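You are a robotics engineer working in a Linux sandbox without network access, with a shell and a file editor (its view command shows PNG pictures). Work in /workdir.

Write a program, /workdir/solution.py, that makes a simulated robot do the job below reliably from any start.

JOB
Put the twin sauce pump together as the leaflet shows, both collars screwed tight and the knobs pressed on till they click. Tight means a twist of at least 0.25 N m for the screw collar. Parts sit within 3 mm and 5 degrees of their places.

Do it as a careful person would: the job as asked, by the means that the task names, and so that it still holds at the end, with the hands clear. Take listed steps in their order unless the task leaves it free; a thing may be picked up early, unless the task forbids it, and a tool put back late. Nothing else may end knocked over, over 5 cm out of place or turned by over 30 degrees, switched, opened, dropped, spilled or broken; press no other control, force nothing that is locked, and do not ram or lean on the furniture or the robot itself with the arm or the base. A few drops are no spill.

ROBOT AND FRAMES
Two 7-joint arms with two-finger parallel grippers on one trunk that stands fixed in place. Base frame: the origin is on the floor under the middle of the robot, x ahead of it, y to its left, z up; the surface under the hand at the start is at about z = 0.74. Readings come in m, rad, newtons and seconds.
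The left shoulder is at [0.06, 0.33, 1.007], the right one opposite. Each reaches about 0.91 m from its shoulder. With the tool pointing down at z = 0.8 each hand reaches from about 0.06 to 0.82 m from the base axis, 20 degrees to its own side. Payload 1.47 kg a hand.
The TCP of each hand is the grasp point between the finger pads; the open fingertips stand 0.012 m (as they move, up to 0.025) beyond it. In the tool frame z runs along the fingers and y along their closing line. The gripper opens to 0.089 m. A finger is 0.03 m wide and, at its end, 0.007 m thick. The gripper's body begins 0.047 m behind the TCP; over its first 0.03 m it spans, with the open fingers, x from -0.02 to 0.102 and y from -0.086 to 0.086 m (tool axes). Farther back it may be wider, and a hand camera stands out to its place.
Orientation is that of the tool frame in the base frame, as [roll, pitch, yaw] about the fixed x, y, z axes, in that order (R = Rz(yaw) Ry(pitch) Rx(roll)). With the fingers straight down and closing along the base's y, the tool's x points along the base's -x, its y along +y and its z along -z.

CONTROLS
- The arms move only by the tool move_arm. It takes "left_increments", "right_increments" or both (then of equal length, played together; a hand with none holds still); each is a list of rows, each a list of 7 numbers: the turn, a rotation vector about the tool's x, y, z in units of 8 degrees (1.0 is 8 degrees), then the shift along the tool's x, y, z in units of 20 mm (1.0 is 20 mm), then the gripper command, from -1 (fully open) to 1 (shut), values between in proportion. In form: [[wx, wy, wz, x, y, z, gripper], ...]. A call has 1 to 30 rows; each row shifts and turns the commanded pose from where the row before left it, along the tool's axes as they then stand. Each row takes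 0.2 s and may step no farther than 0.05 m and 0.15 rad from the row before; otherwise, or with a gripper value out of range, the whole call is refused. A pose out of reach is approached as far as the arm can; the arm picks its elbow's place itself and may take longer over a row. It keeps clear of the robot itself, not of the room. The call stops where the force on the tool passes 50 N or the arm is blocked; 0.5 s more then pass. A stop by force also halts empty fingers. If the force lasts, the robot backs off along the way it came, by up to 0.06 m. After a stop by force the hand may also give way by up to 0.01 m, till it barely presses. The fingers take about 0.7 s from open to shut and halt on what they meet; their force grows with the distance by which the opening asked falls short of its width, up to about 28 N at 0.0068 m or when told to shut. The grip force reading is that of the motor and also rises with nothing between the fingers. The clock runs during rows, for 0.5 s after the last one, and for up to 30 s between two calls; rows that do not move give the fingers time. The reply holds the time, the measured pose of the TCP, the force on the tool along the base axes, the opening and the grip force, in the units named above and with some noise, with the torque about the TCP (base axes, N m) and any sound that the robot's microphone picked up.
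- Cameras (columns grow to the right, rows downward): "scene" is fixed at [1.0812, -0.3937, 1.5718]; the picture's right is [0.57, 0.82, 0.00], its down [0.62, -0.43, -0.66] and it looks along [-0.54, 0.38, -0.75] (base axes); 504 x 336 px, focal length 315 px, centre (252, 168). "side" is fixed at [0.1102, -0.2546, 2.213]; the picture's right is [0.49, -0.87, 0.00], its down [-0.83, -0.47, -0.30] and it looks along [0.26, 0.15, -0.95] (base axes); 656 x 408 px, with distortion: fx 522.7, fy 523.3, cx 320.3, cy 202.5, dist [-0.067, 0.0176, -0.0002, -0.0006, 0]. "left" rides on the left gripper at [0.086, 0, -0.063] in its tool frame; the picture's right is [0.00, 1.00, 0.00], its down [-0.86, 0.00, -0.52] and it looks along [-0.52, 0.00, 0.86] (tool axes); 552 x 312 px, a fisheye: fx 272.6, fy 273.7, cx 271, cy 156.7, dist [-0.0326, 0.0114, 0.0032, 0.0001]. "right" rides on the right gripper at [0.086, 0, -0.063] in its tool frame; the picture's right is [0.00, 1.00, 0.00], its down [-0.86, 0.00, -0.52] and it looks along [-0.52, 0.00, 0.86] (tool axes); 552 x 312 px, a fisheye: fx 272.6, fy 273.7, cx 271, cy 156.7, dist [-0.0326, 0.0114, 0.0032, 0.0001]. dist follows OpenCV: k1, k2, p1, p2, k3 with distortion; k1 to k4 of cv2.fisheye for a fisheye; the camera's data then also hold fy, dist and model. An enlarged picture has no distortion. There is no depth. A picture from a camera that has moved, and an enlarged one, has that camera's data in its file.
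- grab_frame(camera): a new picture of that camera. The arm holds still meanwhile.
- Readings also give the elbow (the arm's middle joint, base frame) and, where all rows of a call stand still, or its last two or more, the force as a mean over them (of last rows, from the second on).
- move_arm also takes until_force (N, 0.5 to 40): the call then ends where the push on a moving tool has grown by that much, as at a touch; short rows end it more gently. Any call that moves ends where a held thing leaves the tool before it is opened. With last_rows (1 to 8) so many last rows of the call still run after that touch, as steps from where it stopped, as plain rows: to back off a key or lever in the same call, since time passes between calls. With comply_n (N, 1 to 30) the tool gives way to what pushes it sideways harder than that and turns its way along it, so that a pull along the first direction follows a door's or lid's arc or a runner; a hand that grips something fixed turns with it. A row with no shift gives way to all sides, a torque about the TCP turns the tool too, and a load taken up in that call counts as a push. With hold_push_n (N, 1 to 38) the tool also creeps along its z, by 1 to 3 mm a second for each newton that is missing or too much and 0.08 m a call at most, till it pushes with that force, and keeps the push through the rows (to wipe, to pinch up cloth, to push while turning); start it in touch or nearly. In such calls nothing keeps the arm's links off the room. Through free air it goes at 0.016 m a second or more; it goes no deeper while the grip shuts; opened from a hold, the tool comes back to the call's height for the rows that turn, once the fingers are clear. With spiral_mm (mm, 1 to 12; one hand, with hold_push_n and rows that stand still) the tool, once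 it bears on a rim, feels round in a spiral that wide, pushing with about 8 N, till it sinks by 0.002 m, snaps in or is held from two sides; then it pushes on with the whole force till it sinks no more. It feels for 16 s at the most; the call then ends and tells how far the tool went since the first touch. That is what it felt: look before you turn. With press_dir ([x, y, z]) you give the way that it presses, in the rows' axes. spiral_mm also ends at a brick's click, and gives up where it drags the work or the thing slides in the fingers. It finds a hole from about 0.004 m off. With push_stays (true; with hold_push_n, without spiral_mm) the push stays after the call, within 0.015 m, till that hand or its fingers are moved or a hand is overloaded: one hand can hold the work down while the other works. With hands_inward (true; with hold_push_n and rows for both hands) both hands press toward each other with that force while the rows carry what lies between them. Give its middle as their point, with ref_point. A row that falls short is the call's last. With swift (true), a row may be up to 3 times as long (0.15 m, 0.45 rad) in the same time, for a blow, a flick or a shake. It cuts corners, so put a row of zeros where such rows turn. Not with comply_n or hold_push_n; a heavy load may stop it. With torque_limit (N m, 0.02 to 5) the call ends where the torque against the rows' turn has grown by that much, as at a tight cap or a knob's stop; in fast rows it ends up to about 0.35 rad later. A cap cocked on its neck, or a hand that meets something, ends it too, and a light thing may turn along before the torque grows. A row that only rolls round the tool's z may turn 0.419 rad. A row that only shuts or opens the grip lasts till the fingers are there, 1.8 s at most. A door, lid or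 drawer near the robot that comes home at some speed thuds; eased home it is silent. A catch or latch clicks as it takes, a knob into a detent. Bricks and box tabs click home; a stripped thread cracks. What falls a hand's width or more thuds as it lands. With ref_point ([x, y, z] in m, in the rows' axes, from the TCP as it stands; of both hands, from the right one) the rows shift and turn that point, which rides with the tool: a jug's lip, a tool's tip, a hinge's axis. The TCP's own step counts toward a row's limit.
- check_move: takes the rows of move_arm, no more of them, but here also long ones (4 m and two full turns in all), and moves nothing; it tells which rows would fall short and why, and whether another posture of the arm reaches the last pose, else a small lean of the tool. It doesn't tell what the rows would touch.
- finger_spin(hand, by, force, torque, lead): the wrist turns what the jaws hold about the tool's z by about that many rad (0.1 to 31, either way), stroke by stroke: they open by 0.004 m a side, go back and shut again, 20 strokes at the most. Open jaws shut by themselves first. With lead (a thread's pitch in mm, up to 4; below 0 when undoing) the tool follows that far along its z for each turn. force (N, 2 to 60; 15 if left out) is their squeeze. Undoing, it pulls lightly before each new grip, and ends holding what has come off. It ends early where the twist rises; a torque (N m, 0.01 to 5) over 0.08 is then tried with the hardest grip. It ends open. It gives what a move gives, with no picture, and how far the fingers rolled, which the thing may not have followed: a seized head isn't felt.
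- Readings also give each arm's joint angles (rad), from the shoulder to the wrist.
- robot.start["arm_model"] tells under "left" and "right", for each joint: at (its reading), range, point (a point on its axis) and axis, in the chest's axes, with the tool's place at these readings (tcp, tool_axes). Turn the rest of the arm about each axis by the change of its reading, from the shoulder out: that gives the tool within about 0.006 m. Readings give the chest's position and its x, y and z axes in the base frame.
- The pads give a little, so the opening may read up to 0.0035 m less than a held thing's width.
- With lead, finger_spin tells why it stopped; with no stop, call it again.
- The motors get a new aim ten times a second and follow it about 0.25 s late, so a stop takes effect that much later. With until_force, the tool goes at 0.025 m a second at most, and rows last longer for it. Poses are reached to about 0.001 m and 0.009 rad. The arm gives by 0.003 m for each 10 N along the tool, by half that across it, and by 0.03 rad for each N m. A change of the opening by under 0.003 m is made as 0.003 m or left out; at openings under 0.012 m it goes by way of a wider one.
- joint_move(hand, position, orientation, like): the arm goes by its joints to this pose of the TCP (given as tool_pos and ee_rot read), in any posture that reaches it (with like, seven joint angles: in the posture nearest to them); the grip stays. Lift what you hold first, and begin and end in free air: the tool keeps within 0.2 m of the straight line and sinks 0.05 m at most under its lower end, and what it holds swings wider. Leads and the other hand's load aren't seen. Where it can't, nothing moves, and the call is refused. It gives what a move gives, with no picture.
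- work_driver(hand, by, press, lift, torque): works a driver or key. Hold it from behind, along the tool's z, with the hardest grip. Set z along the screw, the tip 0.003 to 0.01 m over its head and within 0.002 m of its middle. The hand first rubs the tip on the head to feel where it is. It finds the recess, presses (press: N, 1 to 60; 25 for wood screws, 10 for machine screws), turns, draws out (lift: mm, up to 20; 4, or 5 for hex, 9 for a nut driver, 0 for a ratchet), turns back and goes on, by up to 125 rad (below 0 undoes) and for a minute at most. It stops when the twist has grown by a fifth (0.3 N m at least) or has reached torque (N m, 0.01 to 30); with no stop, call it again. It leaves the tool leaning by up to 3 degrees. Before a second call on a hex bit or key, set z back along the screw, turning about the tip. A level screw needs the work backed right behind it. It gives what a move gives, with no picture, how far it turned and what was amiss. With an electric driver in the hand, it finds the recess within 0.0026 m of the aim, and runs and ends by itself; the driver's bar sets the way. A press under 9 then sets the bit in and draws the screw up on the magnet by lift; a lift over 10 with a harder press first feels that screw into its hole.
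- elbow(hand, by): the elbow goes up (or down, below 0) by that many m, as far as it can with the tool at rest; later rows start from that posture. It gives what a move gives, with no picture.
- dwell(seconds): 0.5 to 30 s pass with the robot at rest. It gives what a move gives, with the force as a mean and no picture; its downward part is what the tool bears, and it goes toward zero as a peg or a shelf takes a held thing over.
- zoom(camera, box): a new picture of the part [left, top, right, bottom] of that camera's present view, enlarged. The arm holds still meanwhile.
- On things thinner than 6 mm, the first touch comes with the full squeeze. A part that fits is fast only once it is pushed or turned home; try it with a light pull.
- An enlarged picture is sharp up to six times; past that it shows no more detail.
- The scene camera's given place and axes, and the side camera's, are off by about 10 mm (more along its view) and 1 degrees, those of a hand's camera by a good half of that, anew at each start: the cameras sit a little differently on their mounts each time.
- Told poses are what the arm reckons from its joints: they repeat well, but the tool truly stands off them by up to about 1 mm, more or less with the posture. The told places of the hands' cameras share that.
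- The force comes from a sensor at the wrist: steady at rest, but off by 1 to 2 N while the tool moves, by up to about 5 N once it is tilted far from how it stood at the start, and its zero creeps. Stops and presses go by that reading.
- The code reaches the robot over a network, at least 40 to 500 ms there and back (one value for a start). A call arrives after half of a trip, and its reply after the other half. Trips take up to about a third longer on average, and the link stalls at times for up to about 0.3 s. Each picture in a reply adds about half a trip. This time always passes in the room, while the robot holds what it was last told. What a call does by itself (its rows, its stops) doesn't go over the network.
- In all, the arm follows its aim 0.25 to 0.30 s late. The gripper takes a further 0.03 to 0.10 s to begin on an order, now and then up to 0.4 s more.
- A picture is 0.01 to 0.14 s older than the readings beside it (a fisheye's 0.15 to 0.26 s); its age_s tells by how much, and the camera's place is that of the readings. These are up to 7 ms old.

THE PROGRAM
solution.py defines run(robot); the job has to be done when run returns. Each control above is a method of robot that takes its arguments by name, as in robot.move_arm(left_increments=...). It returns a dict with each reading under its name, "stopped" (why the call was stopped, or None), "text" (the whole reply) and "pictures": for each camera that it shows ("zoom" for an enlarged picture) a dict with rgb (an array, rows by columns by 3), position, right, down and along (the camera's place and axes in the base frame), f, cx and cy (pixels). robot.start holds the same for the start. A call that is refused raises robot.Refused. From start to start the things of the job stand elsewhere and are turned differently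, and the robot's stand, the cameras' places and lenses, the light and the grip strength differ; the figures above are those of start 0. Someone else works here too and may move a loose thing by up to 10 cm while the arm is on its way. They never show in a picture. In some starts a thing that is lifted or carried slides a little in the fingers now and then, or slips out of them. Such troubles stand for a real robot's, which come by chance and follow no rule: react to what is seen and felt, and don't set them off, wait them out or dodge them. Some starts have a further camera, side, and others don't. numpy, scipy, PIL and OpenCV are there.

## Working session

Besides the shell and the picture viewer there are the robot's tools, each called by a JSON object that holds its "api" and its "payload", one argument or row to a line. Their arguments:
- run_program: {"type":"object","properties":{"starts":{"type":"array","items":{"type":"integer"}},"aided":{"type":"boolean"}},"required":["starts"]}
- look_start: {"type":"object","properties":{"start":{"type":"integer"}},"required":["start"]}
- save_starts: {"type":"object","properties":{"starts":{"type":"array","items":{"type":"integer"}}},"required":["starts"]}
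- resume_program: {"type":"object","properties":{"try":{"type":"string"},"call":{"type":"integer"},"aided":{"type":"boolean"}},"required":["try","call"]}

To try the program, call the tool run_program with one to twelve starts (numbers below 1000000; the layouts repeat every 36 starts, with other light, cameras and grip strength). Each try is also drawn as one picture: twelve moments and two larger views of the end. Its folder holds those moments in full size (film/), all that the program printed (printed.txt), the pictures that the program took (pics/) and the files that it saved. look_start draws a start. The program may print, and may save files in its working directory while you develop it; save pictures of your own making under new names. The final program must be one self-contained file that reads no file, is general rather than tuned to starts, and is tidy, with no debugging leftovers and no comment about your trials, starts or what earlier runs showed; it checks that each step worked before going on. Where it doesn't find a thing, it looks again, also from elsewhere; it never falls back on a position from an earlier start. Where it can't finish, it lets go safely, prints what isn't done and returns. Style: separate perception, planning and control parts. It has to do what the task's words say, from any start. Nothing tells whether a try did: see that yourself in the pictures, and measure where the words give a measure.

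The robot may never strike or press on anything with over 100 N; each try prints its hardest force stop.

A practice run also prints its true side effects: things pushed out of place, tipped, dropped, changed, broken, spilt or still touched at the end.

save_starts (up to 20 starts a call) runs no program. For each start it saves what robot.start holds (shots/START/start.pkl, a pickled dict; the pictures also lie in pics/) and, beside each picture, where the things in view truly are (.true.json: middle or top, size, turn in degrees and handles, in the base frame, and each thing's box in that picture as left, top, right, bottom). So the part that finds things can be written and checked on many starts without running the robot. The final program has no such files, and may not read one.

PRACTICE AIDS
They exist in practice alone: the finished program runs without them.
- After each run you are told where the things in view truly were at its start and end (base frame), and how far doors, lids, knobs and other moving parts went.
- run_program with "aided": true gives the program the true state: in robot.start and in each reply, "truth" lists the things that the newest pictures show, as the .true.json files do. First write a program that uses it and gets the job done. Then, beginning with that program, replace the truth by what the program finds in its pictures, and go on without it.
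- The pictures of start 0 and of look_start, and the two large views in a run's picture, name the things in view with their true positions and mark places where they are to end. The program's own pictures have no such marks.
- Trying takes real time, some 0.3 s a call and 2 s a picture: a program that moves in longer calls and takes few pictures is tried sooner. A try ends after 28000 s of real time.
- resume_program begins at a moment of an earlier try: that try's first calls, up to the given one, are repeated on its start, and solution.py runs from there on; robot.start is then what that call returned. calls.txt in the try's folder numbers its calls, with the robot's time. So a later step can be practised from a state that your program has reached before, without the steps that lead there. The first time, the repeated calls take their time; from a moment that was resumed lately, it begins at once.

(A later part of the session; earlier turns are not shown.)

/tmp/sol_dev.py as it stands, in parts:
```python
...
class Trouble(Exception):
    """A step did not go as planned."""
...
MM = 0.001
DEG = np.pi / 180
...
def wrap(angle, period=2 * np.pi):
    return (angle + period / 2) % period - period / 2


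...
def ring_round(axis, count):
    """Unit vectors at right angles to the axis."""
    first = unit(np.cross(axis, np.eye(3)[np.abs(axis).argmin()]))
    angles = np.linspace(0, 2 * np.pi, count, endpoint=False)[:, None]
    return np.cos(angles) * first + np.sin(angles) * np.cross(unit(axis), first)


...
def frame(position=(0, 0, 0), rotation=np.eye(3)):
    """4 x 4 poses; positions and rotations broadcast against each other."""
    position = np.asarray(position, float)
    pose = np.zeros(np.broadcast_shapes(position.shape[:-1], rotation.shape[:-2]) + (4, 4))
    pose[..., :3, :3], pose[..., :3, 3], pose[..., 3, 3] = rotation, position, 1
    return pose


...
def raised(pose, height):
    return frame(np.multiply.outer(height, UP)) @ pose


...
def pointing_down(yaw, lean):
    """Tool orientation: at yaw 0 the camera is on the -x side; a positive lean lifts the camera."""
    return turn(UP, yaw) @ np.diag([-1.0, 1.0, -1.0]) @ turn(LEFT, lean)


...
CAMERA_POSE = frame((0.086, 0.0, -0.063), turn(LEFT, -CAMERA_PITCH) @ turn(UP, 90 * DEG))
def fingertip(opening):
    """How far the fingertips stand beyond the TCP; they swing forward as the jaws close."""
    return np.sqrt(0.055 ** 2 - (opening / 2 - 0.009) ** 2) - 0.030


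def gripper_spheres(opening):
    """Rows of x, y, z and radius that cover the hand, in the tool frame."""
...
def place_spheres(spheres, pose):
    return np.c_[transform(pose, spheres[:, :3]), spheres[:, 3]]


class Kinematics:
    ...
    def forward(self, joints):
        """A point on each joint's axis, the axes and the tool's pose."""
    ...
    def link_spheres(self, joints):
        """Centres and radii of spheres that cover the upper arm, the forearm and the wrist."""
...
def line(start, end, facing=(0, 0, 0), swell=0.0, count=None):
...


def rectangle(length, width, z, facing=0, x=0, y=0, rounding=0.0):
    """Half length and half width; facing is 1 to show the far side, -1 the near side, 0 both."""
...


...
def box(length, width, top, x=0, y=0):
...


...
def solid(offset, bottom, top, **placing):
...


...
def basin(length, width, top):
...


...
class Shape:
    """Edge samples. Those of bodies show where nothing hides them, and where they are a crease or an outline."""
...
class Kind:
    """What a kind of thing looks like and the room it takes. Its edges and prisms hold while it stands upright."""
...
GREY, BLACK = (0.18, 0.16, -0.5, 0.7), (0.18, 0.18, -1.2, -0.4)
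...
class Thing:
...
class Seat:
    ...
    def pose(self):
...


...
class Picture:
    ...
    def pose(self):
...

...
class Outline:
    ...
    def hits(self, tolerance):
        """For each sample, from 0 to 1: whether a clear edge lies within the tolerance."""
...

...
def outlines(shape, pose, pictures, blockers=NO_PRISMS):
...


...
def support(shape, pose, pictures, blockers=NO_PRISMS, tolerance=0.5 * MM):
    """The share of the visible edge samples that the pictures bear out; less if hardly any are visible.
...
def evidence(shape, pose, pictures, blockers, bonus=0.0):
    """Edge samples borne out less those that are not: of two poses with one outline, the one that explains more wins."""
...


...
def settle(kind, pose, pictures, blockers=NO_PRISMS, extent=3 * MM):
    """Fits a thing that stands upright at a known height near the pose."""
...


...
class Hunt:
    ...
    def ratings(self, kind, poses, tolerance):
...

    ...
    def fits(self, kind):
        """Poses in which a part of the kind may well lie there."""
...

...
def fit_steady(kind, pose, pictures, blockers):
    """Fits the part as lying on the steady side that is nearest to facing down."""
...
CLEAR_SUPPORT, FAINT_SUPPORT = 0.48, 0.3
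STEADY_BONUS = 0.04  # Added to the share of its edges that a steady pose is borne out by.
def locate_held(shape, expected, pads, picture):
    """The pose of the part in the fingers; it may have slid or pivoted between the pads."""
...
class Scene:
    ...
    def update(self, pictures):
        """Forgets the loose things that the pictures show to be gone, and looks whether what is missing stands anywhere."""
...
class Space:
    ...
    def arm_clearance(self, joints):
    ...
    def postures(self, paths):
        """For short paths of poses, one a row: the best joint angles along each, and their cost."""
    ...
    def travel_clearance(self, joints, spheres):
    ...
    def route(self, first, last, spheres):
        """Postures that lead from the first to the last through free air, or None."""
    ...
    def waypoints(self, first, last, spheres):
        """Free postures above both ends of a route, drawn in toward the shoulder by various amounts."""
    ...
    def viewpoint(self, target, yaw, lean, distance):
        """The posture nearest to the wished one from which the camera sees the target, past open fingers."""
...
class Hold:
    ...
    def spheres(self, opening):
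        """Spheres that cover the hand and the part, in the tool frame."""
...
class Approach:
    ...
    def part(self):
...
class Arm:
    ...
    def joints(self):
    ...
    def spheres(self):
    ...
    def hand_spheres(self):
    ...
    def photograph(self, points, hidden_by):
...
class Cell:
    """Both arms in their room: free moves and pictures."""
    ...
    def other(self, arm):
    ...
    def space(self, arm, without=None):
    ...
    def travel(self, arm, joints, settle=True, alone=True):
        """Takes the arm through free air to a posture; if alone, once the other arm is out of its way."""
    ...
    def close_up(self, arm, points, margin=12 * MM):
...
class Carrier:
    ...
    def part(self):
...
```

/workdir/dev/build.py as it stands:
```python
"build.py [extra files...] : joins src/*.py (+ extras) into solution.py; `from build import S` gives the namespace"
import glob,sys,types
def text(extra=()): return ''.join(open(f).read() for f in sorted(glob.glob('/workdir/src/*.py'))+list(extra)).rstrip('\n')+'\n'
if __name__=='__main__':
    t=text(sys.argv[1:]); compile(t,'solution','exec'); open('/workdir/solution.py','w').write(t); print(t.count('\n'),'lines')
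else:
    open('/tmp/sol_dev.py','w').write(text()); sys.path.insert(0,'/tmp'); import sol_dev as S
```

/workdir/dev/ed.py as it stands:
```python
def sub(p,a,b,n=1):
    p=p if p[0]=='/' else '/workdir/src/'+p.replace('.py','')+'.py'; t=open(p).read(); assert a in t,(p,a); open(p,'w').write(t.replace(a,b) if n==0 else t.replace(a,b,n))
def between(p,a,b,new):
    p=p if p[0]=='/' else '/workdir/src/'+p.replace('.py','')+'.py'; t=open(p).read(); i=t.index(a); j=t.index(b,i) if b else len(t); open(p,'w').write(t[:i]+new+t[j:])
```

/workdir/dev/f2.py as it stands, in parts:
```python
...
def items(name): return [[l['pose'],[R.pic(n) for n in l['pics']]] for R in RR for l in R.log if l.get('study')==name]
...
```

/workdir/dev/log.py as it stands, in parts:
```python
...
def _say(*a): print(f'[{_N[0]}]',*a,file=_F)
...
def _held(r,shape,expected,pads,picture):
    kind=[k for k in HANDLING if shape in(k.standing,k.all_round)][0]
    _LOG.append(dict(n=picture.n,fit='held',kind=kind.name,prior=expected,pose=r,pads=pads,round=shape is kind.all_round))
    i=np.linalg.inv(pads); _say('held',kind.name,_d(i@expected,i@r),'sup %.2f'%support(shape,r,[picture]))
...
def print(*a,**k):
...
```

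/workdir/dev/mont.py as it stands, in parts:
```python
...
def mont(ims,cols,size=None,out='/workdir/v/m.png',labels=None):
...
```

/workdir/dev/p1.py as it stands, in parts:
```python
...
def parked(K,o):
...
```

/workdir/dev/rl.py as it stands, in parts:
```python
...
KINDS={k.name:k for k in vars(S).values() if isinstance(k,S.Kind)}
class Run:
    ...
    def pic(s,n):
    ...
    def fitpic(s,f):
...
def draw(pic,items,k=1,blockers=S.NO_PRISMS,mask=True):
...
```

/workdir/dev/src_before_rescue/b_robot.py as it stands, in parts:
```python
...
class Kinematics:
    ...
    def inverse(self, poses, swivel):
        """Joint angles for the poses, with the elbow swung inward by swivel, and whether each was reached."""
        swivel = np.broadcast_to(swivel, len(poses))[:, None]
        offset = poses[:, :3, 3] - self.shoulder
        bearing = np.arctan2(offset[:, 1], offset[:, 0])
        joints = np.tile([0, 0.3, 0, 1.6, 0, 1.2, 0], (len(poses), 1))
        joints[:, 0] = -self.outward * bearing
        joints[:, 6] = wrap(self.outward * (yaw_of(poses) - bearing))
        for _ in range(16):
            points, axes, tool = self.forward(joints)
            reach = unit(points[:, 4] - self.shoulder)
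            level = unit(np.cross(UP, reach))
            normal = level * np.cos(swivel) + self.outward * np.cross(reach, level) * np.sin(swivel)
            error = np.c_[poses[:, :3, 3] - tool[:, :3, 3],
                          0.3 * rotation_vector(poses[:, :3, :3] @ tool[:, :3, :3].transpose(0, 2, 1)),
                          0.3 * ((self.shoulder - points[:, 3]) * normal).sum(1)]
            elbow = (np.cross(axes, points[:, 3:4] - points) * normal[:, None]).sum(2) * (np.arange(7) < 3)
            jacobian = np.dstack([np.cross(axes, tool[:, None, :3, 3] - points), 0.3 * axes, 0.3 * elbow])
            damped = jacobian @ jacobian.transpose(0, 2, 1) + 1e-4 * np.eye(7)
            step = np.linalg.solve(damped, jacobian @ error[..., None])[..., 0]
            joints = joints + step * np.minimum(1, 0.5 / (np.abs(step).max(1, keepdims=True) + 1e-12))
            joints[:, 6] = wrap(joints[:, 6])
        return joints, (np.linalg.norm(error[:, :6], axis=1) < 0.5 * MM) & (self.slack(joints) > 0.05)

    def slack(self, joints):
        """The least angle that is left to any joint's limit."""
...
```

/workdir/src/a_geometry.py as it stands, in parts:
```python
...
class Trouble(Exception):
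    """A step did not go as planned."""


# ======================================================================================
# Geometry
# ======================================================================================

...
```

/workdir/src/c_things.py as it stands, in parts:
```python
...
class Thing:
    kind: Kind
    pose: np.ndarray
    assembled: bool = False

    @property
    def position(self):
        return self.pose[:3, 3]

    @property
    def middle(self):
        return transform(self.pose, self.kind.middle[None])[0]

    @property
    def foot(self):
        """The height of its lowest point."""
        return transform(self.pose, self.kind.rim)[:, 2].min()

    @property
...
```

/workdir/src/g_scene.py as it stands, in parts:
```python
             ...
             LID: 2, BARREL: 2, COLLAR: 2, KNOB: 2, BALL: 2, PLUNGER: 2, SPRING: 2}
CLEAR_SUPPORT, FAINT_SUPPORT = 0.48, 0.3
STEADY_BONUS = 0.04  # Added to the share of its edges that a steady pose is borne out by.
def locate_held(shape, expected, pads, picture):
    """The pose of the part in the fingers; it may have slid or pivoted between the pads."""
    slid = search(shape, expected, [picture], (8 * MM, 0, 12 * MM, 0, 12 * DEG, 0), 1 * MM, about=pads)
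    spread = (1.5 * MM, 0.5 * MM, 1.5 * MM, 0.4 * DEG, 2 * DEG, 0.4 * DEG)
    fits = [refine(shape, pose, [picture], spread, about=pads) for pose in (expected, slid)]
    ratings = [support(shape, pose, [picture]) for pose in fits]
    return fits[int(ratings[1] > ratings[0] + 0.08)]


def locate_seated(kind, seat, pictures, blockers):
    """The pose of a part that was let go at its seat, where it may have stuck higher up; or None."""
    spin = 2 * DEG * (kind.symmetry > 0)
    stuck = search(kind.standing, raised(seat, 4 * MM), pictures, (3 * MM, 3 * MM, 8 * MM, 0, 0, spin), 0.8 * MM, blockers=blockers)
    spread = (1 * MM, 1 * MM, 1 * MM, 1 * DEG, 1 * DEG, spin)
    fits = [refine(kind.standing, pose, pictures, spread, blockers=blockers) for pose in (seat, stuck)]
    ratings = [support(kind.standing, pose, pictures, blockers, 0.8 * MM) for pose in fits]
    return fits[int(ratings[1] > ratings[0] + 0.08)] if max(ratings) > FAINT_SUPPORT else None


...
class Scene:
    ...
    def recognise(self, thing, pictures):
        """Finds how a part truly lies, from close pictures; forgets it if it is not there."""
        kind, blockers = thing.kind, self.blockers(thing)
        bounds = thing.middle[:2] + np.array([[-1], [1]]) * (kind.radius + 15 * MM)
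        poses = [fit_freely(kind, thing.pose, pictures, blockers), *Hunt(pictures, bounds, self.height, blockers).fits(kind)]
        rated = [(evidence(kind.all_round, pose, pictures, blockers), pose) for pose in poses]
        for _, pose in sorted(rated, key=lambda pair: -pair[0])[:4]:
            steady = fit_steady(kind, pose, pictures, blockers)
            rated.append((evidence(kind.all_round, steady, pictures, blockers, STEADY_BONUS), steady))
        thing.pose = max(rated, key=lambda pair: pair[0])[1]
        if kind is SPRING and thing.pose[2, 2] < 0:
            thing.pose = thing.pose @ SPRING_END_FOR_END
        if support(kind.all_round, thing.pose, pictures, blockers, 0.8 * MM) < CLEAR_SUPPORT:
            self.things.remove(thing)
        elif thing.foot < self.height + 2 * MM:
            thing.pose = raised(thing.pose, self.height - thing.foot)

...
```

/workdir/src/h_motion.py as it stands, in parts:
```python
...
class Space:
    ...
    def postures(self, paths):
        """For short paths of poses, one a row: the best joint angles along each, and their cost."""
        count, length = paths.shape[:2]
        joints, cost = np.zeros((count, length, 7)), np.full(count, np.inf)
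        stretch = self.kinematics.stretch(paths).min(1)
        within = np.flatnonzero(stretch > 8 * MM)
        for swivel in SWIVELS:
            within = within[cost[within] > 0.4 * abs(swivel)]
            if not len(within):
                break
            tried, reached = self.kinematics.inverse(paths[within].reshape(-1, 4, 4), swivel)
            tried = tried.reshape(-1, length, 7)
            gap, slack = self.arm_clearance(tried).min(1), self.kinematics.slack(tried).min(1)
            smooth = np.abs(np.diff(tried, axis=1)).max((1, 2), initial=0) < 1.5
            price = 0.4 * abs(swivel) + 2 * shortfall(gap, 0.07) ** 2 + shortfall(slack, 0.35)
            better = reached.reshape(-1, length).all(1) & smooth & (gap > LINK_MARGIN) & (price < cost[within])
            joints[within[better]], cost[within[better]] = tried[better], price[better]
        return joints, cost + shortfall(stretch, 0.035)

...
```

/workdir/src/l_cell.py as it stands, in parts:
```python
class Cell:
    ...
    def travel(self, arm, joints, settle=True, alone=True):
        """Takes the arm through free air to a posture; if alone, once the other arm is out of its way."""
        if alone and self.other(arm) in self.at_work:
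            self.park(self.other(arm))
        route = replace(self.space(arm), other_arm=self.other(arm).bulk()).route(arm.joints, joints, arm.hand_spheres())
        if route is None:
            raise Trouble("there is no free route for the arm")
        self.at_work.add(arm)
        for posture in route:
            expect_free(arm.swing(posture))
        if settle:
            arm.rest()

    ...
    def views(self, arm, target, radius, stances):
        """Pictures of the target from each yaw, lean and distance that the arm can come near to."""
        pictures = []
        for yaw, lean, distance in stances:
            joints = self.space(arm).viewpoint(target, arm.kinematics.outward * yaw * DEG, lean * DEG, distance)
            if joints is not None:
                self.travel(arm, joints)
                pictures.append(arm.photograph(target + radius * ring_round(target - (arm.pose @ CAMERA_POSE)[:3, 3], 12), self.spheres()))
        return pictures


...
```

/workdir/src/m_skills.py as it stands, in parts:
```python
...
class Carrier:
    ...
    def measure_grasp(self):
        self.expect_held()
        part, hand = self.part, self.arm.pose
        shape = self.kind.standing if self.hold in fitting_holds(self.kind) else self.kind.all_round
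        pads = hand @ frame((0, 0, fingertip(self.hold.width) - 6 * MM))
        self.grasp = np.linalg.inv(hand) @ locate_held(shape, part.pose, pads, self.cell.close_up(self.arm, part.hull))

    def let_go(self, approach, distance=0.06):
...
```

View /workdir/v/m.png

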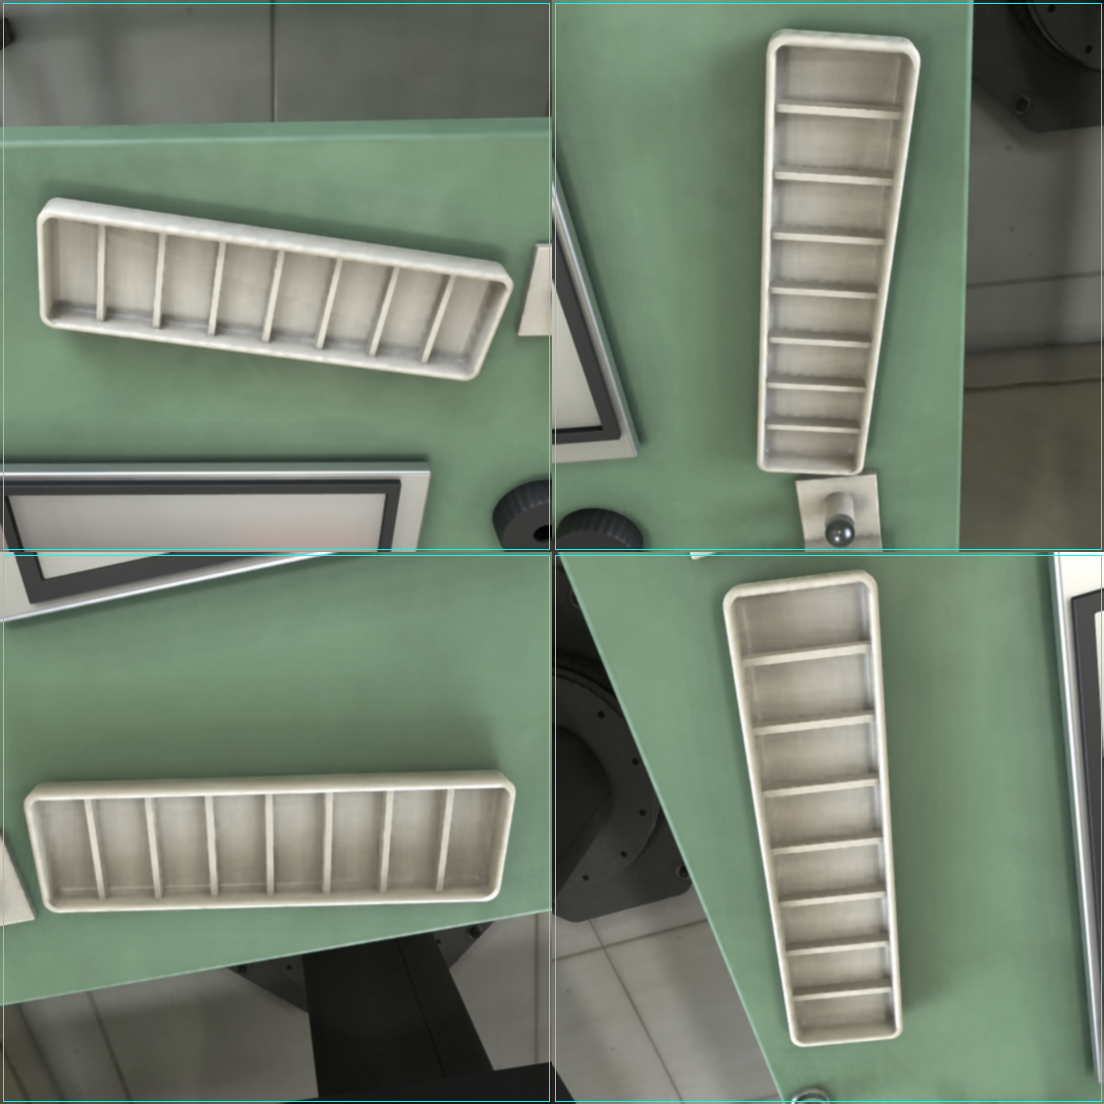

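```bash
cd /workdir/dev; export OMP_NUM_THREADS=1 OPENBLAS_NUM_THREADS=1; python3 - <<'E'
from rl import *
for nm,n in(('024_start7',109),('024_start4',116)):
    R=Run(nm); f=[f for f in R.fits if f['n']==n and f['fit']=='recognise'][0]
    P=[R.pic(m) for m in f['pics']]; pose=S.settle(S.TRAY,f['prior'],P); print(np.round(pose[:3,3]*1000,1),f['height'])
    res=[]
    for z in np.arange(3,18.1,1):
        best=max((np.mean([o.hits(.0003).mean() for o in S.outlines(S.Shape(np.vstack([S.line((x+s*h,-22,z),(x+s*h,22,z)) for x in range(-75,76,25) for s in(-1,1)])),pose,P)]),h) for h in(.8,1,1.25,1.5,2))
        res.append((z,round(best[0],2),best[1]))
    print(res)
    for z in (2,3,4):
      print(z,[(o,round(np.mean([q.hits(.0003).mean() for q in S.outlines(S.Shape(S.rectangle(100-o,27-o,z,1)),pose,P)]),2)) for o in (2.5,3,3.5,4,5)])
E
```

```text
[374.4  70.2 739.5] 0.7395019024081935
[(np.float64(3.0), np.float32(0.32), 1), (np.float64(4.0), np.float32(0.39), 1.5), (np.float64(5.0), np.float32(0.32), 1.5), (np.float64(6.0), np.float32(0.31), 2), (np.float64(7.0), np.float32(0.3), 2), (np.float64(8.0), np.float32(0.28), 0.8), (np.float64(9.0), np.float32(0.32), 2), (np.float64(10.0), np.float32(0.34), 1), (np.float64(11.0), np.float32(0.6), 1.5), (np.float64(12.0), np.float32(0.89), 1.5), (np.float64(13.0), np.float32(0.45), 1.5), (np.float64(14.0), np.float32(0.29), 0.8), (np.float64(15.0), np.float32(0.28), 0.8), (np.float64(16.0), np.float32(0.25), 0.8), (np.float64(17.0), np.float32(0.23), 0.8), (np.float64(18.0), np.float32(0.19), 0.8)]
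2 [(2.5, np.float32(0.4)), (3, np.float32(0.17)), (3.5, np.float32(0.18)), (4, np.float32(0.14)), (5, np.float32(0.32))]
3 [(2.5, np.float32(0.34)), (3, np.float32(0.17)), (3.5, np.float32(0.21)), (4, np.float32(0.25)), (5, np.float32(0.27))]
4 [(2.5, np.float32(0.36)), (3, np.float32(0.16)), (3.5, np.float32(0.21)), (4, np.float32(0.23)), (5, np.float32(0.17))]
[510.3  -4.  739.8] 0.7398150804672903
[(np.float64(3.0), np.float32(0.4), 1.25), (np.float64(4.0), np.float32(0.42), 1.5), (np.float64(5.0), np.float32(0.34), 2), (np.float64(6.0), np.float32(0.29), 2), (np.float64(7.0), np.float32(0.32), 2), (np.float64(8.0), np.float32(0.3), 2), (np.float64(9.0), np.float32(0.33), 2), (np.float64(10.0), np.float32(0.36), 1.25), (np.float64(11.0), np.float32(0.7), 1.25), (np.float64(12.0), np.float32(0.82), 1.5), (np.float64(13.0), np.float32(0.48), 1.25), (np.float64(14.0), np.float32(0.33), 1.5), (np.float64(15.0), np.float32(0.31), 0.8), (np.float64(16.0), np.float32(0.27), 0.8), (np.float64(17.0), np.float32(0.24), 2), (np.float64(18.0), np.float32(0.21), 2)]
2 [(2.5, np.float32(0.3)), (3, np.float32(0.2)), (3.5, np.float32(0.27)), (4, np.float32(0.24)), (5, np.float32(0.34))]
3 [(2.5, np.float32(0.42)), (3, np.float32(0.24)), (3.5, np.float32(0.25)), (4, np.float32(0.23)), (5, np.float32(0.35))]
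4 [(2.5, np.float32(0.38)), (3, np.float32(0.28)), (3.5, np.float32(0.32)), (4, np.float32(0.16)), (5, np.float32(0.35))]
```

```bash
cd /workdir/dev; export OMP_NUM_THREADS=1 OPENBLAS_NUM_THREADS=1; python3 - <<'E'
from ed import *
between('c_things','TRAY = Kind(','RED_TUB = Kind(','''TRAY_RIBS = range(-75, 76, 25)
TRAY = Kind(
    "drip tray", symmetry=2, colour=GREY, skin=np.vstack([rectangle(80, 12, 10), line((-90, 0, 10), (90, 0, 10))]),
    edges=np.vstack([rectangle(100, 27, 17.8, 1), rectangle(97.3, 24.3, 18, -1), rectangle(98, 25, 2, -1, rounding=2),
                     *(line((x + side, -20, 11.7), (x + side, 20, 11.7), count=3) for x in TRAY_RIBS for side in (-1.4, 1.4))]),
    prisms=[box(100, 27, 18)],
    bodies=(basin(100, 27, 18), *(solid(0, 3, 11.7, length=1.4, width=24.2, pose=frame((x * MM, 0, 0))) for x in TRAY_RIBS)))
''')
E
python3 r1.py 024_7:109 024_4:116; grep -h "seated\|held " ../runs/02[034]_start*/dev.txt | grep sup | awk '{k=$2" "$3; print k, $NF}' | sort | awk '{k=$1" "$2; a[k]=a[k]" "$3} END{for(k in a) print k, a[k]}' | sort | cut -c1-260
```

```text
024_7:109 [374.1  70.2 739.5] sup 0.81 ev 354 standing 0.93
024_7:109 [374.3  70.1 739.6] sup 0.83 ev 356 standing 0.96
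024_7:109 [377.7  94.8 757.5] sup 0.19 ev -42 standing 0.35
024_4:116 [510.3  -4.1 739.8] sup 0.88 ev 404 standing 0.97
024_4:116 [510.3  -4.1 739.7] sup 0.89 ev 401 standing 0.96
024_4:116 [510.   -4.1 757.8] sup 0.54 ev 57 standing 0.43
held ball  0.84 0.84 0.92 1.00 1.00 1.00 1.00 1.00 1.00 1.00 1.00 1.00
held barrel  0.67 0.72 0.77 0.82 0.84 0.87 0.89 0.89 0.91 0.94 0.95 0.96 0.97
held brown  0.62 0.63 0.65 0.78 0.81 0.86 0.89 0.99
held collar  0.62 0.78 0.79 0.86 0.88 0.88 0.92
held drip  0.48 0.58 0.79 0.85 0.89 0.92 0.92 0.92 0.96
held knob  0.78 0.84 0.86 0.89 0.90 0.90
held lid  0.65 0.68 0.69 0.69 0.71 0.71 0.73 0.73 0.74 0.75 0.78 0.78 0.80 0.87
held plunger  0.71 0.72 0.75 0.77 0.77 0.79 0.80 0.83 0.85
held red  0.70 0.72 0.78 0.79 0.79 0.81 0.82
held spring  0.59 0.63 0.66 0.73 0.73 0.75 0.75 0.78 0.79 0.80 0.80 0.81
seated barrel  0.87 0.89 0.89 0.91 0.94 0.96 0.97 1.00 1.00 1.00 1.00 1.00 1.00
seated brown  0.49 0.57 0.72 0.75 0.77 0.81 0.82
seated collar  0.80 0.80 0.83 0.84 0.86 0.95
seated drip  0.63 0.93 1.00 1.00 1.00 1.00 1.00 1.00
seated knob  0.74 0.81 0.82 0.82 0.82 0.84
seated lid  0.60 0.61 0.65 0.68 0.71 0.71 0.71 0.74 0.74 0.78 0.78 0.79 0.80 0.83
seated plunger  0.68 0.74 0.78 0.84 0.84 0.89 0.95 0.99
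seated red  0.72 0.74 0.75 0.75 0.76 0.83 0.85
```

```bash
cd /workdir/dev; cat build.py dv.sh; ./dv.sh 024_5 "." | tail -25 | cut -c1-260; cat t8.py
```

```text
"build.py [extra files...] : joins src/*.py (+ extras) into solution.py; `from build import S` gives the namespace"
import glob,sys,types
def text(extra=()): return ''.join(open(f).read() for f in sorted(glob.glob('/workdir/src/*.py'))+list(extra)).rstrip('\n')+'\n'
if __name__=='__main__':
    t=text(sys.argv[1:]); compile(t,'solution','exec'); open('/workdir/solution.py','w').write(t); print(t.count('\n'),'lines')
else:
    open('/tmp/sol_dev.py','w').write(text()); sys.path.insert(0,'/tmp'); import sol_dev as S
#!/bin/bash
# dv.sh RUN_START [grep pattern] : compact dev log
cut -c1-190 /workdir/runs/${1/_/_start}/dev.txt | sed 's/, /,/g; s/move_arm //; s/ ([a-z]* hand)//; s/\.0\([],]\)/\1/g; s/-0\([],]\)/0\1/g' | grep -E "${2:-.}"
[179] seated lid 1 d[-1.1,0.6,-0.5] r[0.1,0.6,-0.2] sup 0.65
[179] PLAN barrel right w37 lean 10 cost 0.0/0.0 open 55/55 lift 0.14/0.14 clock 341.0
[183] confirm lid True d[0,-0.1,0] r[0,0,-0.5] sup 0.71
[187] confirm barrel True d[-0.2,0.6,0.3] r[0,0,0] sup 0.81
[193]   TRUTH new pump barrel [616,-334,794] -104.0 [38,36,108]
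[193]    right STOP  ['heard: thud'] ([633.6,-292,1024.6],[0.2,-0.5,-0.1],[0.07,0.02,0],49.1)
[194] DROP barrel carry [634.1,-294.7,216.2]
[194] PRINT Trouble: a free move was stopped: test drop
[209] update leaflet[769,-58] rack[408,-269] rack[435,128] barrel[466,383] collar[545,387] collar[503,-345] knob[518,275] knob[478,-528] ball[408,-268] ball[435,128] plunger[719,2
[222] recognise barrel True 4 [616,-333.9,53.9] t0 foot-0 from t0 sup 0.74 ev 79 err 0
[222] PLAN barrel right w37 lean 10 cost 0.0/0.0 open 55/55 lift 0.14/0.14 clock 412.2
[225] confirm lid True d[-0.2,0.1,0] r[0,0,0.4] sup 0.69
[229] confirm barrel True d[0.2,0.1,0.3] r[0,0,0] sup 0.81
[236] held barrel d[-0.8,0.2,0] r[0.1,0,0] sup 0.82
[239] insert True d[0.1,0.5,-0.3] r[0,0,0] F [0.1,-0.1,-0.5] sway [0,0]
[242] seated barrel 1 d[0,0,-0.2] r[-0.2,-0.1,0] sup 0.91
[242] PLAN barrel left w37 lean 20 cost 0.1/0.0 open 55/55 lift 0.14/0.14 clock 465.1
[246] confirm lid True d[1.3,-0.5,0] r[0,0,-0.4] sup 0.85
[250] confirm barrel True d[0.4,0.2,1] r[0,0,0] sup 0.80
[254]   TRUTH new pump barrel [464,381,794] 12.0 [38,36,108]
[255] DROP barrel lift [466.5,383.7,127.1]
[255] PRINT Trouble: a free move was stopped: test drop
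[260] PRINT Giving up: there is no free route for the arm
[260] PRINT Not done,still to be fitted: barrel,ball,ball,spring,spring,plunger,plunger,collar,collar,knob,knob
[260] END wall 558 cpu 112 clock 492.1
from data import *
import time,sys
OUT={}
_l=S.likeness; RAT=[]
def lk(kind,pose,pictures,blockers=S.NO_PRISMS):
    r=_l(kind,pose,pictures,blockers); RAT.append((r,pose)); return r
S.likeness=lk
for s in eval(sys.argv[1]) if len(sys.argv)>1 else STARTS:
    P,T,st,d=fast(s); W=P['left','wide']+P['right','wide']; t0=time.time()
    B=S.find_table(W,.74); M=S.TableMap(W,B,(st['left'][2,3]+st['right'][2,3])/2); known=[]; txt=''
    for k,n in S.INVENTORY.items():
        RAT.clear(); f=S.find(k,M,known,n); known+=f
        tr=[true_pose(t) for t in T if getattr(S,KN[t['name']]) is k]
        err=max([min([np.linalg.norm((p-x.pose)[:2,3]) for x in f],default=1)+(min(abs(S.wrap(S.yaw_of(p)-S.yaw_of(x.pose),2*np.pi/k.symmetry)) for x in f)>.05 if k.symmetry and f else 0) for p in tr],default=0)
        good=[r for r,p in RAT if any(p is x.pose for x in f)]
        bad=[r for r,p in RAT if all(np.linalg.norm((p-x.pose)[:2,3])>.015 for x in f)]
        txt+=f"{k.name[:4]} {' '.join(f'{r*100:.0f}' for r in good)}{'/%.0f'%(max(bad)*100) if bad else ''}{' !!%.0f'%(err*1000) if err>.003 or len(f)<n else ''}|"
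    print(s,round(time.time()-t0),txt,flush=True); OUT[s]=(B,[(x.kind.name,x.pose) for x in known])
```

```bash
cd /workdir/dev; export OMP_NUM_THREADS=1 OPENBLAS_NUM_THREADS=1; cat > oc.py <<'E'
"offline cell at a call of a run"
from rl import *
class Fake:
    class Refused(Exception): pass
def cell_at(R,n):
    rb=Fake(); rb.start=dict(R.start); c=S.Cell(rb)
    for m in sorted(R.calls):
        if m<=n: c.link.readings.update(R.calls[m]['reply'])
    k=[l for l in R.log if l['n']<=n and ('known' in l or 'things' in l)][-1]
    c.scene.things=[S.Thing(KINDS[a],p,b) for a,p,b in k.get('known') or k['things']]; c.scene.table=k['table']; c.scene.height=k['height']
    for a in c.arms.values(): a.aim=a.pose; a.camera=[R.cams[i] for i,h in R.side.items() if h==a.side][0]
    return c
E
python3 - <<'E'
from oc import *
R=Run('024_start5'); c=cell_at(R,260); a=c.arms['left']
for m in range(255,261): print(m,R.calls[m]['call'],np.round(R.calls[m]['reply']['left_tool_pos'],3),np.round(R.calls[m]['reply']['left_joint angles'],2))
c.scene.things=[t for t in c.scene.things if not(t.kind is S.BARREL and not t.assembled)]
print(c.scene.table)
tg=np.array([.4665,.3837,c.scene.height+.04]); sp=c.space(a)
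for yaw,lean,d in S.NEAR_VIEWS:
    j=sp.viewpoint(tg,yaw*S.DEG,lean*S.DEG,d); print(yaw,None if j is None else (np.round(j,2),np.round(a.kinematics.forward(j)[2][:3,3],3),sp.travel_clearance(j[None],a.hand_spheres()),sp.route(a.joints,j,a.hand_spheres()) is not None,len(sp.waypoints(a.joints,j,a.hand_spheres()))))
print(sp.travel_clearance(a.joints[None],a.hand_spheres()))
E
```

```text
255 move_arm [0.468 0.382 0.937] [ 1.5   0.35 -1.6   2.11  0.06  1.23  2.12]
256 move_arm [0.468 0.382 0.937] [ 1.5   0.35 -1.6   2.11  0.06  1.23  2.12]
257 joint_move [0.468 0.382 0.967] [ 1.58  0.35 -1.69  2.06  0.05  1.31  2.1 ]
258 joint_move [0.388 0.362 1.044] [ 1.86  1.03 -2.39  2.36  0.7   1.52  2.63]
259 dwell [0.388 0.362 1.044] [ 1.86  1.03 -2.39  2.36  0.7   1.52  2.63]Traceback (most recent call last):
  File "<stdin>", line 3, in <module>
KeyError: 'left_tool_pos'
```

```bash
cd /workdir/dev; export OMP_NUM_THREADS=1 OPENBLAS_NUM_THREADS=1; cat > /tmp/a.py <<'E'
from oc import *
R=Run('024_start5'); c=cell_at(R,260); a=c.arms['left']
c.scene.things=[t for t in c.scene.things if not(t.kind is S.BARREL and not t.assembled)]
print(c.scene.table)
tg=np.array([.4665,.3837,c.scene.height+.04]); sp=c.space(a)
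for yaw,lean,d in S.NEAR_VIEWS:
    j=sp.viewpoint(tg,yaw*S.DEG,lean*S.DEG,d); print(yaw,None if j is None else (np.round(j,2),np.round(a.kinematics.forward(j)[2][:3,3],3),sp.travel_clearance(j[None],a.hand_spheres()),sp.route(a.joints,j,a.hand_spheres()) is not None,len(sp.waypoints(a.joints,j,a.hand_spheres()))))
print(sp.travel_clearance(a.joints[None],a.hand_spheres()), a.joints)
j=sp.viewpoint(tg,80*S.DEG,0,.36); J=np.linspace(a.joints,j,12); print(np.round(sp.travel_clearance(J,a.hand_spheres()),3)); print(np.round(sp.arm_clearance(J),3)); print(np.round(a.kinematics.forward(J)[2][:,:3,3],3))
print(a.kinematics.limits)
E
PYTHONPATH=. python3 /tmp/a.py
```

```text
Traceback (most recent call last):
  File "/tmp/a.py", line 1, in <module>
    from oc import *
  File "/workdir/dev/oc.py", line 2, in <module>
    from rl import *
  File "/workdir/dev/rl.py", line 2, in <module>
    from build import S
  File "/workdir/dev/build.py", line 7, in <module>
    open('/tmp/sol_dev.py','w').write(text()); sys.path.insert(0,'/tmp'); import sol_dev as S
                                                                          ^^^^^^^^^^^^^^^^^^^
  File "/tmp/sol_dev.py", line 11, in <module>
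    import cv2
ModuleNotFoundError: No module named 'cv2'
```

```bash
cd /workdir/dev; export OMP_NUM_THREADS=1 OPENBLAS_NUM_THREADS=1; python3 - < /tmp/a.py
```

```text
[[ 0.36  -0.636]
 [ 1.012  0.484]]
0 (array([ 1.92,  0.98, -2.41,  2.36,  0.65,  1.48,  2.67]), array([0.389, 0.363, 1.044]), array([0.04591235]), True, 64)
80 (array([-0.91, -0.39,  0.74,  2.07,  0.26,  1.38, -2.01]), array([0.459, 0.341, 1.053]), array([0.05967327]), False, 68)
160 (array([ 1.6 ,  0.59, -2.01,  1.95,  0.56,  1.47, -1.15]), array([0.494, 0.365, 1.054]), array([0.05131551]), True, 65)
240 (array([-0.52, -0.52,  0.52,  2.28, -0.02,  1.15,  1.01]), array([0.445, 0.346, 1.053]), array([0.06256197]), True, 66)
[0.04573544] [ 1.862  1.028 -2.388  2.358  0.698  1.522  2.627]
[ 0.046  0.007 -0.006 -0.041 -0.045 -0.047 -0.051 -0.05  -0.043 -0.025
  0.01   0.06 ]
[ 0.095  0.057  0.016 -0.017 -0.037 -0.047 -0.051 -0.05  -0.043 -0.025
  0.01   0.06 ]
[[0.388 0.363 1.044]
 [0.386 0.398 0.967]
 [0.372 0.414 0.901]
 [0.358 0.41  0.853]
 [0.354 0.392 0.828]
 [0.364 0.37  0.826]
 [0.385 0.353 0.848]
 [0.409 0.344 0.887]
 [0.43  0.343 0.937]
 [0.444 0.345 0.988]
 [0.452 0.345 1.03 ]
 [0.459 0.341 1.053]]
[[-3.05433  3.05433]
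 [-2.02458  2.05949]
 [-3.05433  3.05433]
 [-0.05236  3.15905]
 [-3.05433  3.05433]
 [-1.65806  3.10669]
 [-3.05433  3.05433]]
```

```bash
cd /workdir/dev; export OMP_NUM_THREADS=1 OPENBLAS_NUM_THREADS=1; cat > rt.py <<'E'
"route benchmark between viewpoints"
from oc import *
import time
rng=np.random.default_rng(0); tot=[0,0,0,0]; t0=time.time()
for nm,n in(('024_start5',260),('024_start2',400),('024_start7',300),('024_start4',100)):
    R=Run(nm); c=cell_at(R,n)
    for a in c.arms.values():
        o=c.other(a); poses=S.frame((0.30,0.27 if o.side=='left' else -.36,1.18),S.pointing_down(o.kinematics.outward*np.array([90,120,150])*S.DEG,0))
        j,k=c.space(o).postures(poses[:,None]); j=j[k.argmin(),0]
        c.parked[o]=np.vstack([np.column_stack(o.kinematics.link_spheres(j)),S.place_spheres(S.gripper_spheres(.089),o.kinematics.forward(j)[2])])
        sp=c.space(a); lo,hi=c.scene.table; bad=0; N=0; none=0
        for _ in range(14):
            tg=np.array([rng.uniform(lo[0],.8),rng.uniform(0,hi[1]-.04) if a.side=='left' else rng.uniform(lo[1],0),.77])
            J=[sp.viewpoint(tg,a.kinematics.outward*y*S.DEG,l*S.DEG,d) for y,l,d in list(S.NEAR_VIEWS)+[(y,l,.24) for y,l in S.CLOSE_STANCES]]
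            none+=sum(j is None for j in J); J=[j for j in J if j is not None]; cur=J[0] if J else None
            for j in J[1:]:
                r=sp.route(cur,j,S.gripper_spheres(.089)); N+=1
                if r is None: bad+=1
                else: cur=r[-1]; tot[2]+=len(r)
        print(nm,a.side,'wall',hi[1].round(2),N,'bad',bad,'noview',none,round(time.time()-t0),flush=True); tot[0]+=N; tot[1]+=bad
print(tot)
E
python3 rt.py
```

```text
024_start5 left wall 0.48 98 bad 0 noview 0 14
024_start5 right wall 0.48 98 bad 0 noview 0 25
024_start2 left wall 0.53 98 bad 1 noview 0 46
024_start2 right wall 0.53 97 bad 0 noview 1 56
024_start7 left wall 0.58 98 bad 0 noview 0 67
024_start7 right wall 0.58 98 bad 0 noview 0 79
024_start4 left wall 0.58 98 bad 3 noview 0 98
024_start4 right wall 0.58 98 bad 3 noview 0 111
[783, 7, 857, 0]
```

```bash
cd /workdir/dev; export OMP_NUM_THREADS=1 OPENBLAS_NUM_THREADS=1; python3 - <<'E'
from ed import *
sub('b_robot','''            joints[:, 6] = wrap(joints[:, 6])
        return joints,''','''            joints[:, 6] = wrap(joints[:, 6])
        twisted = np.cos(joints[:, 2]) < 0  # The shoulder gives the same posture with its first and third joint half a turn round.
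        joints[:, :3] = wrap(np.where(twisted[:, None], joints[:, :3] * (1, -1, 1) + (np.pi, 0, np.pi), joints[:, :3]))
        return joints,''')
sub('h_motion','np.abs(np.diff(tried, axis=1))','np.abs(np.diff(tried[..., 3:], axis=1))')
E
python3 - <<'E'
from oc import *
R=Run('024_start5'); c=cell_at(R,260)
for a in c.arms.values():
  j=np.array([1.86,1.03,-2.39,2.36,.7,1.52,2.63]); k=j.copy(); k[:3]=S.wrap(j[:3]*(1,-1,1)+(np.pi,0,np.pi)); print(np.abs(a.kinematics.forward(j)[2]-a.kinematics.forward(k)[2]).max(), a.kinematics.axes.round(2).tolist())
E
python3 rt.py
```

```text
7.048451571132347e-05 [[0.0, 0.0, -1.0], [0.63, 0.77, 0.0], [0.16, -0.13, -0.98], [0.44, 0.9, -0.05], [-0.81, 0.42, 0.4], [0.46, 0.89, 0.0], [0.0, -0.0, 1.0]]
0.00010029450910953308 [[0.0, 0.0, 1.0], [0.94, 0.34, 0.0], [0.15, -0.41, 0.9], [-0.28, 0.86, 0.44], [0.87, 0.41, -0.26], [-0.43, 0.9, -0.0], [0.0, -0.0, -1.0]]
024_start5 left wall 0.48 98 bad 0 noview 0 13
024_start5 right wall 0.48 98 bad 0 noview 0 24
024_start2 left wall 0.53 98 bad 0 noview 0 41
024_start2 right wall 0.53 97 bad 0 noview 1 51
024_start7 left wall 0.58 98 bad 0 noview 0 63
024_start7 right wall 0.58 98 bad 0 noview 0 75
024_start4 left wall 0.58 98 bad 0 noview 0 88
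024_start4 right wall 0.58 98 bad 0 noview 0 98
[783, 0, 847, 0]
```

```bash
cd /workdir/dev; export OMP_NUM_THREADS=1 OPENBLAS_NUM_THREADS=1; python3 - <<'E'
from ed import *
between('g_scene','        rated = [(evidence(kind.all_round, pose, pictures, blockers), pose) for pose in poses]','        thing.pose = max(rated','''
        def rate(pose, bonus=0.0):
            pose = raised(pose, max(self.height - 1 * MM - Thing(kind, pose).foot, 0))
            return evidence(kind.all_round, pose, pictures, blockers, bonus), pose

        rated = sorted(map(rate, poses), key=lambda pair: -pair[0])
        rated += [rate(fit_steady(kind, pose, pictures, blockers), STEADY_BONUS) for _, pose in rated[:4]]
''')
sub('g_scene','''    return fits[int(ratings[1] > ratings[0] + 0.08)]


def locate_seated''','''    return fits[int(ratings[1] > ratings[0] + 0.08)] if max(ratings) > FAIR_SUPPORT else None


def locate_seated''')
sub('g_scene','"""The pose of the part in the fingers; it may have slid or pivoted between the pads."""','"""The pose of the part in the fingers, where it may have slid or pivoted between the pads; or None."""')
sub('g_scene','if max(ratings) > FAINT_SUPPORT else None','if max(ratings) > FAIR_SUPPORT else None')
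sub('g_scene','CLEAR_SUPPORT, FAINT_SUPPORT = 0.48, 0.3','CLEAR_SUPPORT, FAIR_SUPPORT, FAINT_SUPPORT = 0.48, 0.42, 0.3')
sub('m_skills','''        self.grasp = np.linalg.inv(hand) @ locate_held(shape, part.pose, pads, self.cell.close_up(self.arm, part.hull))
''','''        pose = locate_held(shape, part.pose, pads, self.cell.close_up(self.arm, part.hull))
        if pose is None:
            raise Trouble(f"the {self.kind.name} does not lie in the fingers as it should")
        self.grasp = np.linalg.inv(hand) @ pose
''')
sub('a_geometry','''    """A step did not go as planned."""
''','''    """A step did not go as planned."""


class NoRoute(Trouble):
    """An arm cannot get to a posture through free air."""
''')
sub('l_cell','raise Trouble("there is no free route','raise NoRoute("there is no free route')
between('l_cell','            joints = self.space(arm).viewpoint(','        return pictures','''            joints = self.space(arm).viewpoint(target, arm.kinematics.outward * yaw * DEG, lean * DEG, distance)
            if joints is not None:
                with contextlib.suppress(NoRoute):
                    self.travel(arm, joints)
                    pictures.append(arm.photograph(target + radius * ring_round(target - arm.eye, 12), self.spheres()))
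''')
sub('k_control','''    @property
    def joints(self):''','''    @property
    def eye(self):
        return (self.pose @ CAMERA_POSE)[:3, 3]

    @property
    def joints(self):''')
sub('/workdir/dev/log.py','''    _LOG.append(dict(n=picture.n,fit='held',kind=kind.name,prior=expected,pose=r,''','''    if r is None: _say('held NONE'); r=expected
    _LOG.append(dict(n=picture.n,fit='held',kind=kind.name,prior=expected,pose=r,''')
E
python3 - <<'E'
from rl import *
import glob
for d in sorted(glob.glob('/workdir/runs/02[034]_start*')):
    R=Run(d.split('/')[-1])
    for f in R.fits:
        if f['kind']=='drip tray' and f['fit'] in('held','seated','confirm'):
            p=R.fitpic(f); sh=S.TRAY.all_round if f.get('round') else S.TRAY.standing
            print(d[-11:],f['n'],f['fit'],'%.2f'%S.support(sh,f['pose'],[p],f.get('blockers',S.NO_PRISMS),.0008 if f['fit']!='held' else .0005),end=' | ')
    print()
E
cat p1.py; ls /tmp/hunt | wc -l
```

```text
/020_start0 83 confirm 0.96 | 
020_start14 83 confirm 0.83 | 020_start14 90 held 0.45 | 020_start14 96 seated 0.82 | 
020_start22 83 confirm 0.75 | 020_start22 90 held 0.96 | 020_start22 96 seated 1.00 | 
/020_start3 83 confirm 0.68 | /020_start3 90 held 0.82 | /020_start3 96 seated 1.00 | 
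/020_start6 83 confirm 0.96 | /020_start6 90 held 0.54 | /020_start6 112 seated 0.96 | 
/020_start9 83 confirm 0.99 | /020_start9 90 held 0.52 | /020_start9 96 seated 0.97 | 
"offline rescue planning on the cached hunts"
from h1 import *
import types,functools
def parked(K,o):
    P=S.frame((.30,.27 if o>0 else -.36,1.18),S.pointing_down(o*np.array([120])*S.DEG,0)); q,ok=K.inverse(P,0.); q=q[0]
    return np.vstack([np.column_stack(K.link_spheres(q)),S.place_spheres(S.gripper_spheres(.089),P[0])])
class Seat:
    def __init__(s,k,p): s.kind,s.pose=k,p
def setup(R,r):
    d=[d for d in R.log if 'drop' in d and d['n']==r['n']][0]; k=KINDS[r['kind']]; pose=r['res'][0][1]
    sc=object.__new__(S.Scene); sc.table,sc.height=d['table'],d['height']; sc.things=[S.Thing(KINDS[a],b,c) for a,b,c in d['known']]
    th=S.Thing(k,pose); st=S.Thing(k,S.fit_steady(k,pose,[],S.NO_PRISMS))
    if st.foot<sc.height+.003 and st.pose[:3,2]@pose[:3,2]>.93: th.pose=S.raised(st.pose,sc.height-st.foot)
    if k is S.SPRING and th.pose[2,2]<0: th.pose=th.pose@S.frame(2*k.middle,S.turn(S.AHEAD,np.pi))
    sc.things.append(th); K={h:S.Kinematics(R.start,h) for h in('left','right')}; other={'left':parked(K['right'],-1),'right':parked(K['left'],1)}
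    return th,Seat(k,d['seat']),lambda without:{h:S.Space(K[h],sc.prisms(without),other[h],sc.ceiling()) for h in K}
def job(name):
    R=None; out=[]
    for f in sorted(glob.glob(f'/tmp/hunt/{name}_*.pkl')):
        r=pickle.load(open(f,'rb'))
        if not r['res'] or r['res'][0][0]<.7 or r['res'][0][3]<5 or not re.search(sys.argv[1],f"{name[1:]}:{r['n']} {r['kind']}"): continue
        R=R or Run(name.replace('_','_start')); th,seat,sp=setup(R,r)
        if th.stands and th.foot<.742: continue
        t=time.time(); p=S.make_plan(sp,[th],[seat]); t=time.time()-t
        x=f"{name[1:]}:{r['n']} t{np.degrees(S.tilt_of(th.pose)):.0f}"+(f"z{(th.foot-.74)*1000:.0f}" if th.foot>.743 else '')
        if p is None:
            n=[len(S.approaches(s,th.pose,S.pinches(th.kind),own=th.prisms)) for s in sp(th).values()]; m=[len(S.ways_to_fit(s,seat)) for s in sp(th).values()]
            x+=f' NONE{n}{m}'.replace(', ',',')
        else: x+=f" {'DR'[len(p.legs)-1]}{p.cost:.1f}"
        out.append((r['kind'],x,t))
    return out
if __name__=='__main__':
    with Pool(2) as pool: O=sum(pool.map(job,ALL,1),[])
    for kind in KINDS:
        L=[o for o in O if o[0]==kind]
        if L: print(kind,'%.0f/%.0fs'%(np.mean([o[2] for o in L]),max(o[2] for o in L)),' | '.join(o[1] for o in L))
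159Traceback (most recent call last):
  File "<stdin>", line 4, in <module>
  File "/workdir/dev/rl.py", line 8, in __init__
    s.dir=sorted(glob.glob(f'/workdir/runs/{name}'+('' if 'start' in name else '*')))[0]; d=pickle.load(open(s.dir+'/log.pkl','rb')); s.log=d['log']; s.start=d['start']; s.side=d['cams']
                                                                                                        ~~~~^^^^^^^^^^^^^^^^^^^^^^^
FileNotFoundError: [Errno 2] No such file or directory: '/workdir/runs/023_start1/log.pkl'
```

```bash
cd /workdir/dev; export OMP_NUM_THREADS=1 OPENBLAS_NUM_THREADS=1; python3 - <<'E'
from rl import *
import glob
ims=[]
for d in sorted(glob.glob('/workdir/runs/0[12][0349]_start*/log.pkl')):
  try:
    R=Run(d.split('/')[-2])
    for f in R.fits:
        if f['kind']=='drip tray' and f['fit'] in('held','seated'):
            p=R.fitpic(f); sh=S.TRAY.all_round if f.get('round') else S.TRAY.standing
            r=S.locate_held(sh,f['prior'],f['pads'],p) if f['fit']=='held' else S.locate_seated(S.TRAY,f['prior'],[p],f['blockers'])
            print(d[-19:-8],f['n'],f['fit'],None if r is None else ('%.2f'%S.support(sh,r,[p],f.get('blockers',S.NO_PRISMS),.0008 if f['fit']!='held' else .0005),np.round((np.linalg.inv(f['pose'])@r)[:3,3]*1000,1).tolist()))
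            if f['fit']=='held' and '020' in d and r is not None: ims.append(draw(p,[(sh,r)]))
  except Exception as e: pass
mont(ims,3,(400,400))
E
```

```text
/024_start2 90 held ('0.90', [-0.4, 0.0, 0.3])
/024_start2 96 seated ('1.00', [0.1, -0.0, 0.2])
/024_start5 90 held ('0.91', [0.1, -0.0, 0.1])
/024_start5 96 seated ('1.00', [0.0, -0.0, 0.1])
/024_start7 126 held ('0.43', [-1.8, 0.2, -5.3])
/024_start7 137 held None
/024_start7 143 seated NoneTraceback (most recent call last):
  File "<stdin>", line 14, in <module>
  File "/workdir/dev/mont.py", line 13, in mont
    Image.fromarray(np.vstack([np.hstack(T[i:i+cols]) for i in range(0,len(T),cols)])).save(out)
                    ~~~~~~~~~^^^^^^^^^^^^^^^^^^^^^^^^^^^^^^^^^^^^^^^^^^^^^^^^^^^^^^^^
    return _nx.concatenate(arrs, 0, dtype=dtype, casting=casting)
           ~~~~~~~~~~~~~~~^^^^^^^^^^^^^^^^^^^^^^^^^^^^^^^^^^^^^^^
ValueError: need at least one array to concatenate
```

```bash
cd /workdir/dev; export OMP_NUM_THREADS=1 OPENBLAS_NUM_THREADS=1; python3 - <<'E'
from rl import *
import glob
ims=[]
for d in sorted(glob.glob('/workdir/runs/020_start*/log.pkl')):
    R=Run(d.split('/')[-2])
    for f in R.fits:
        if f['kind']=='drip tray' and f['fit']=='held':
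            p=R.fitpic(f); sh=S.TRAY.standing
            hand=p.told@np.linalg.inv(S.CAMERA_POSE); pads=hand@S.frame((0,0,S.fingertip(.054)-.006))
            r=S.locate_held(sh,f['prior'],pads,p)
            print(d[-19:-8],f['n'],f['fit'],None if r is None else ('%.2f'%S.support(sh,r,[p]),np.round((np.linalg.inv(f['pose'])@r)[:3,3]*1000,1).tolist(),np.round((np.linalg.inv(f['prior'])@r)[:3,3]*1000,1).tolist()))
            ims.append(draw(p,[(sh,f['pose'] if r is None else r)]))
mont(ims,3,(400,400))
E
```

```text
020_start14 90 held ('0.69', [0.1, -0.2, 0.7], [-0.4, -0.3, 1.1])
020_start22 90 held ('0.94', [0.1, 0.0, 0.3], [0.2, 0.1, 0.8])
/020_start3 90 held ('0.74', [0.1, 0.1, 0.3], [0.5, 0.0, -0.2])
/020_start6 90 held ('0.57', [-2.5, -0.2, 0.7], [0.3, 0.4, 0.6])
/020_start9 90 held ('0.74', [0.1, -0.2, 0.6], [0.1, -0.2, 0.7])
```

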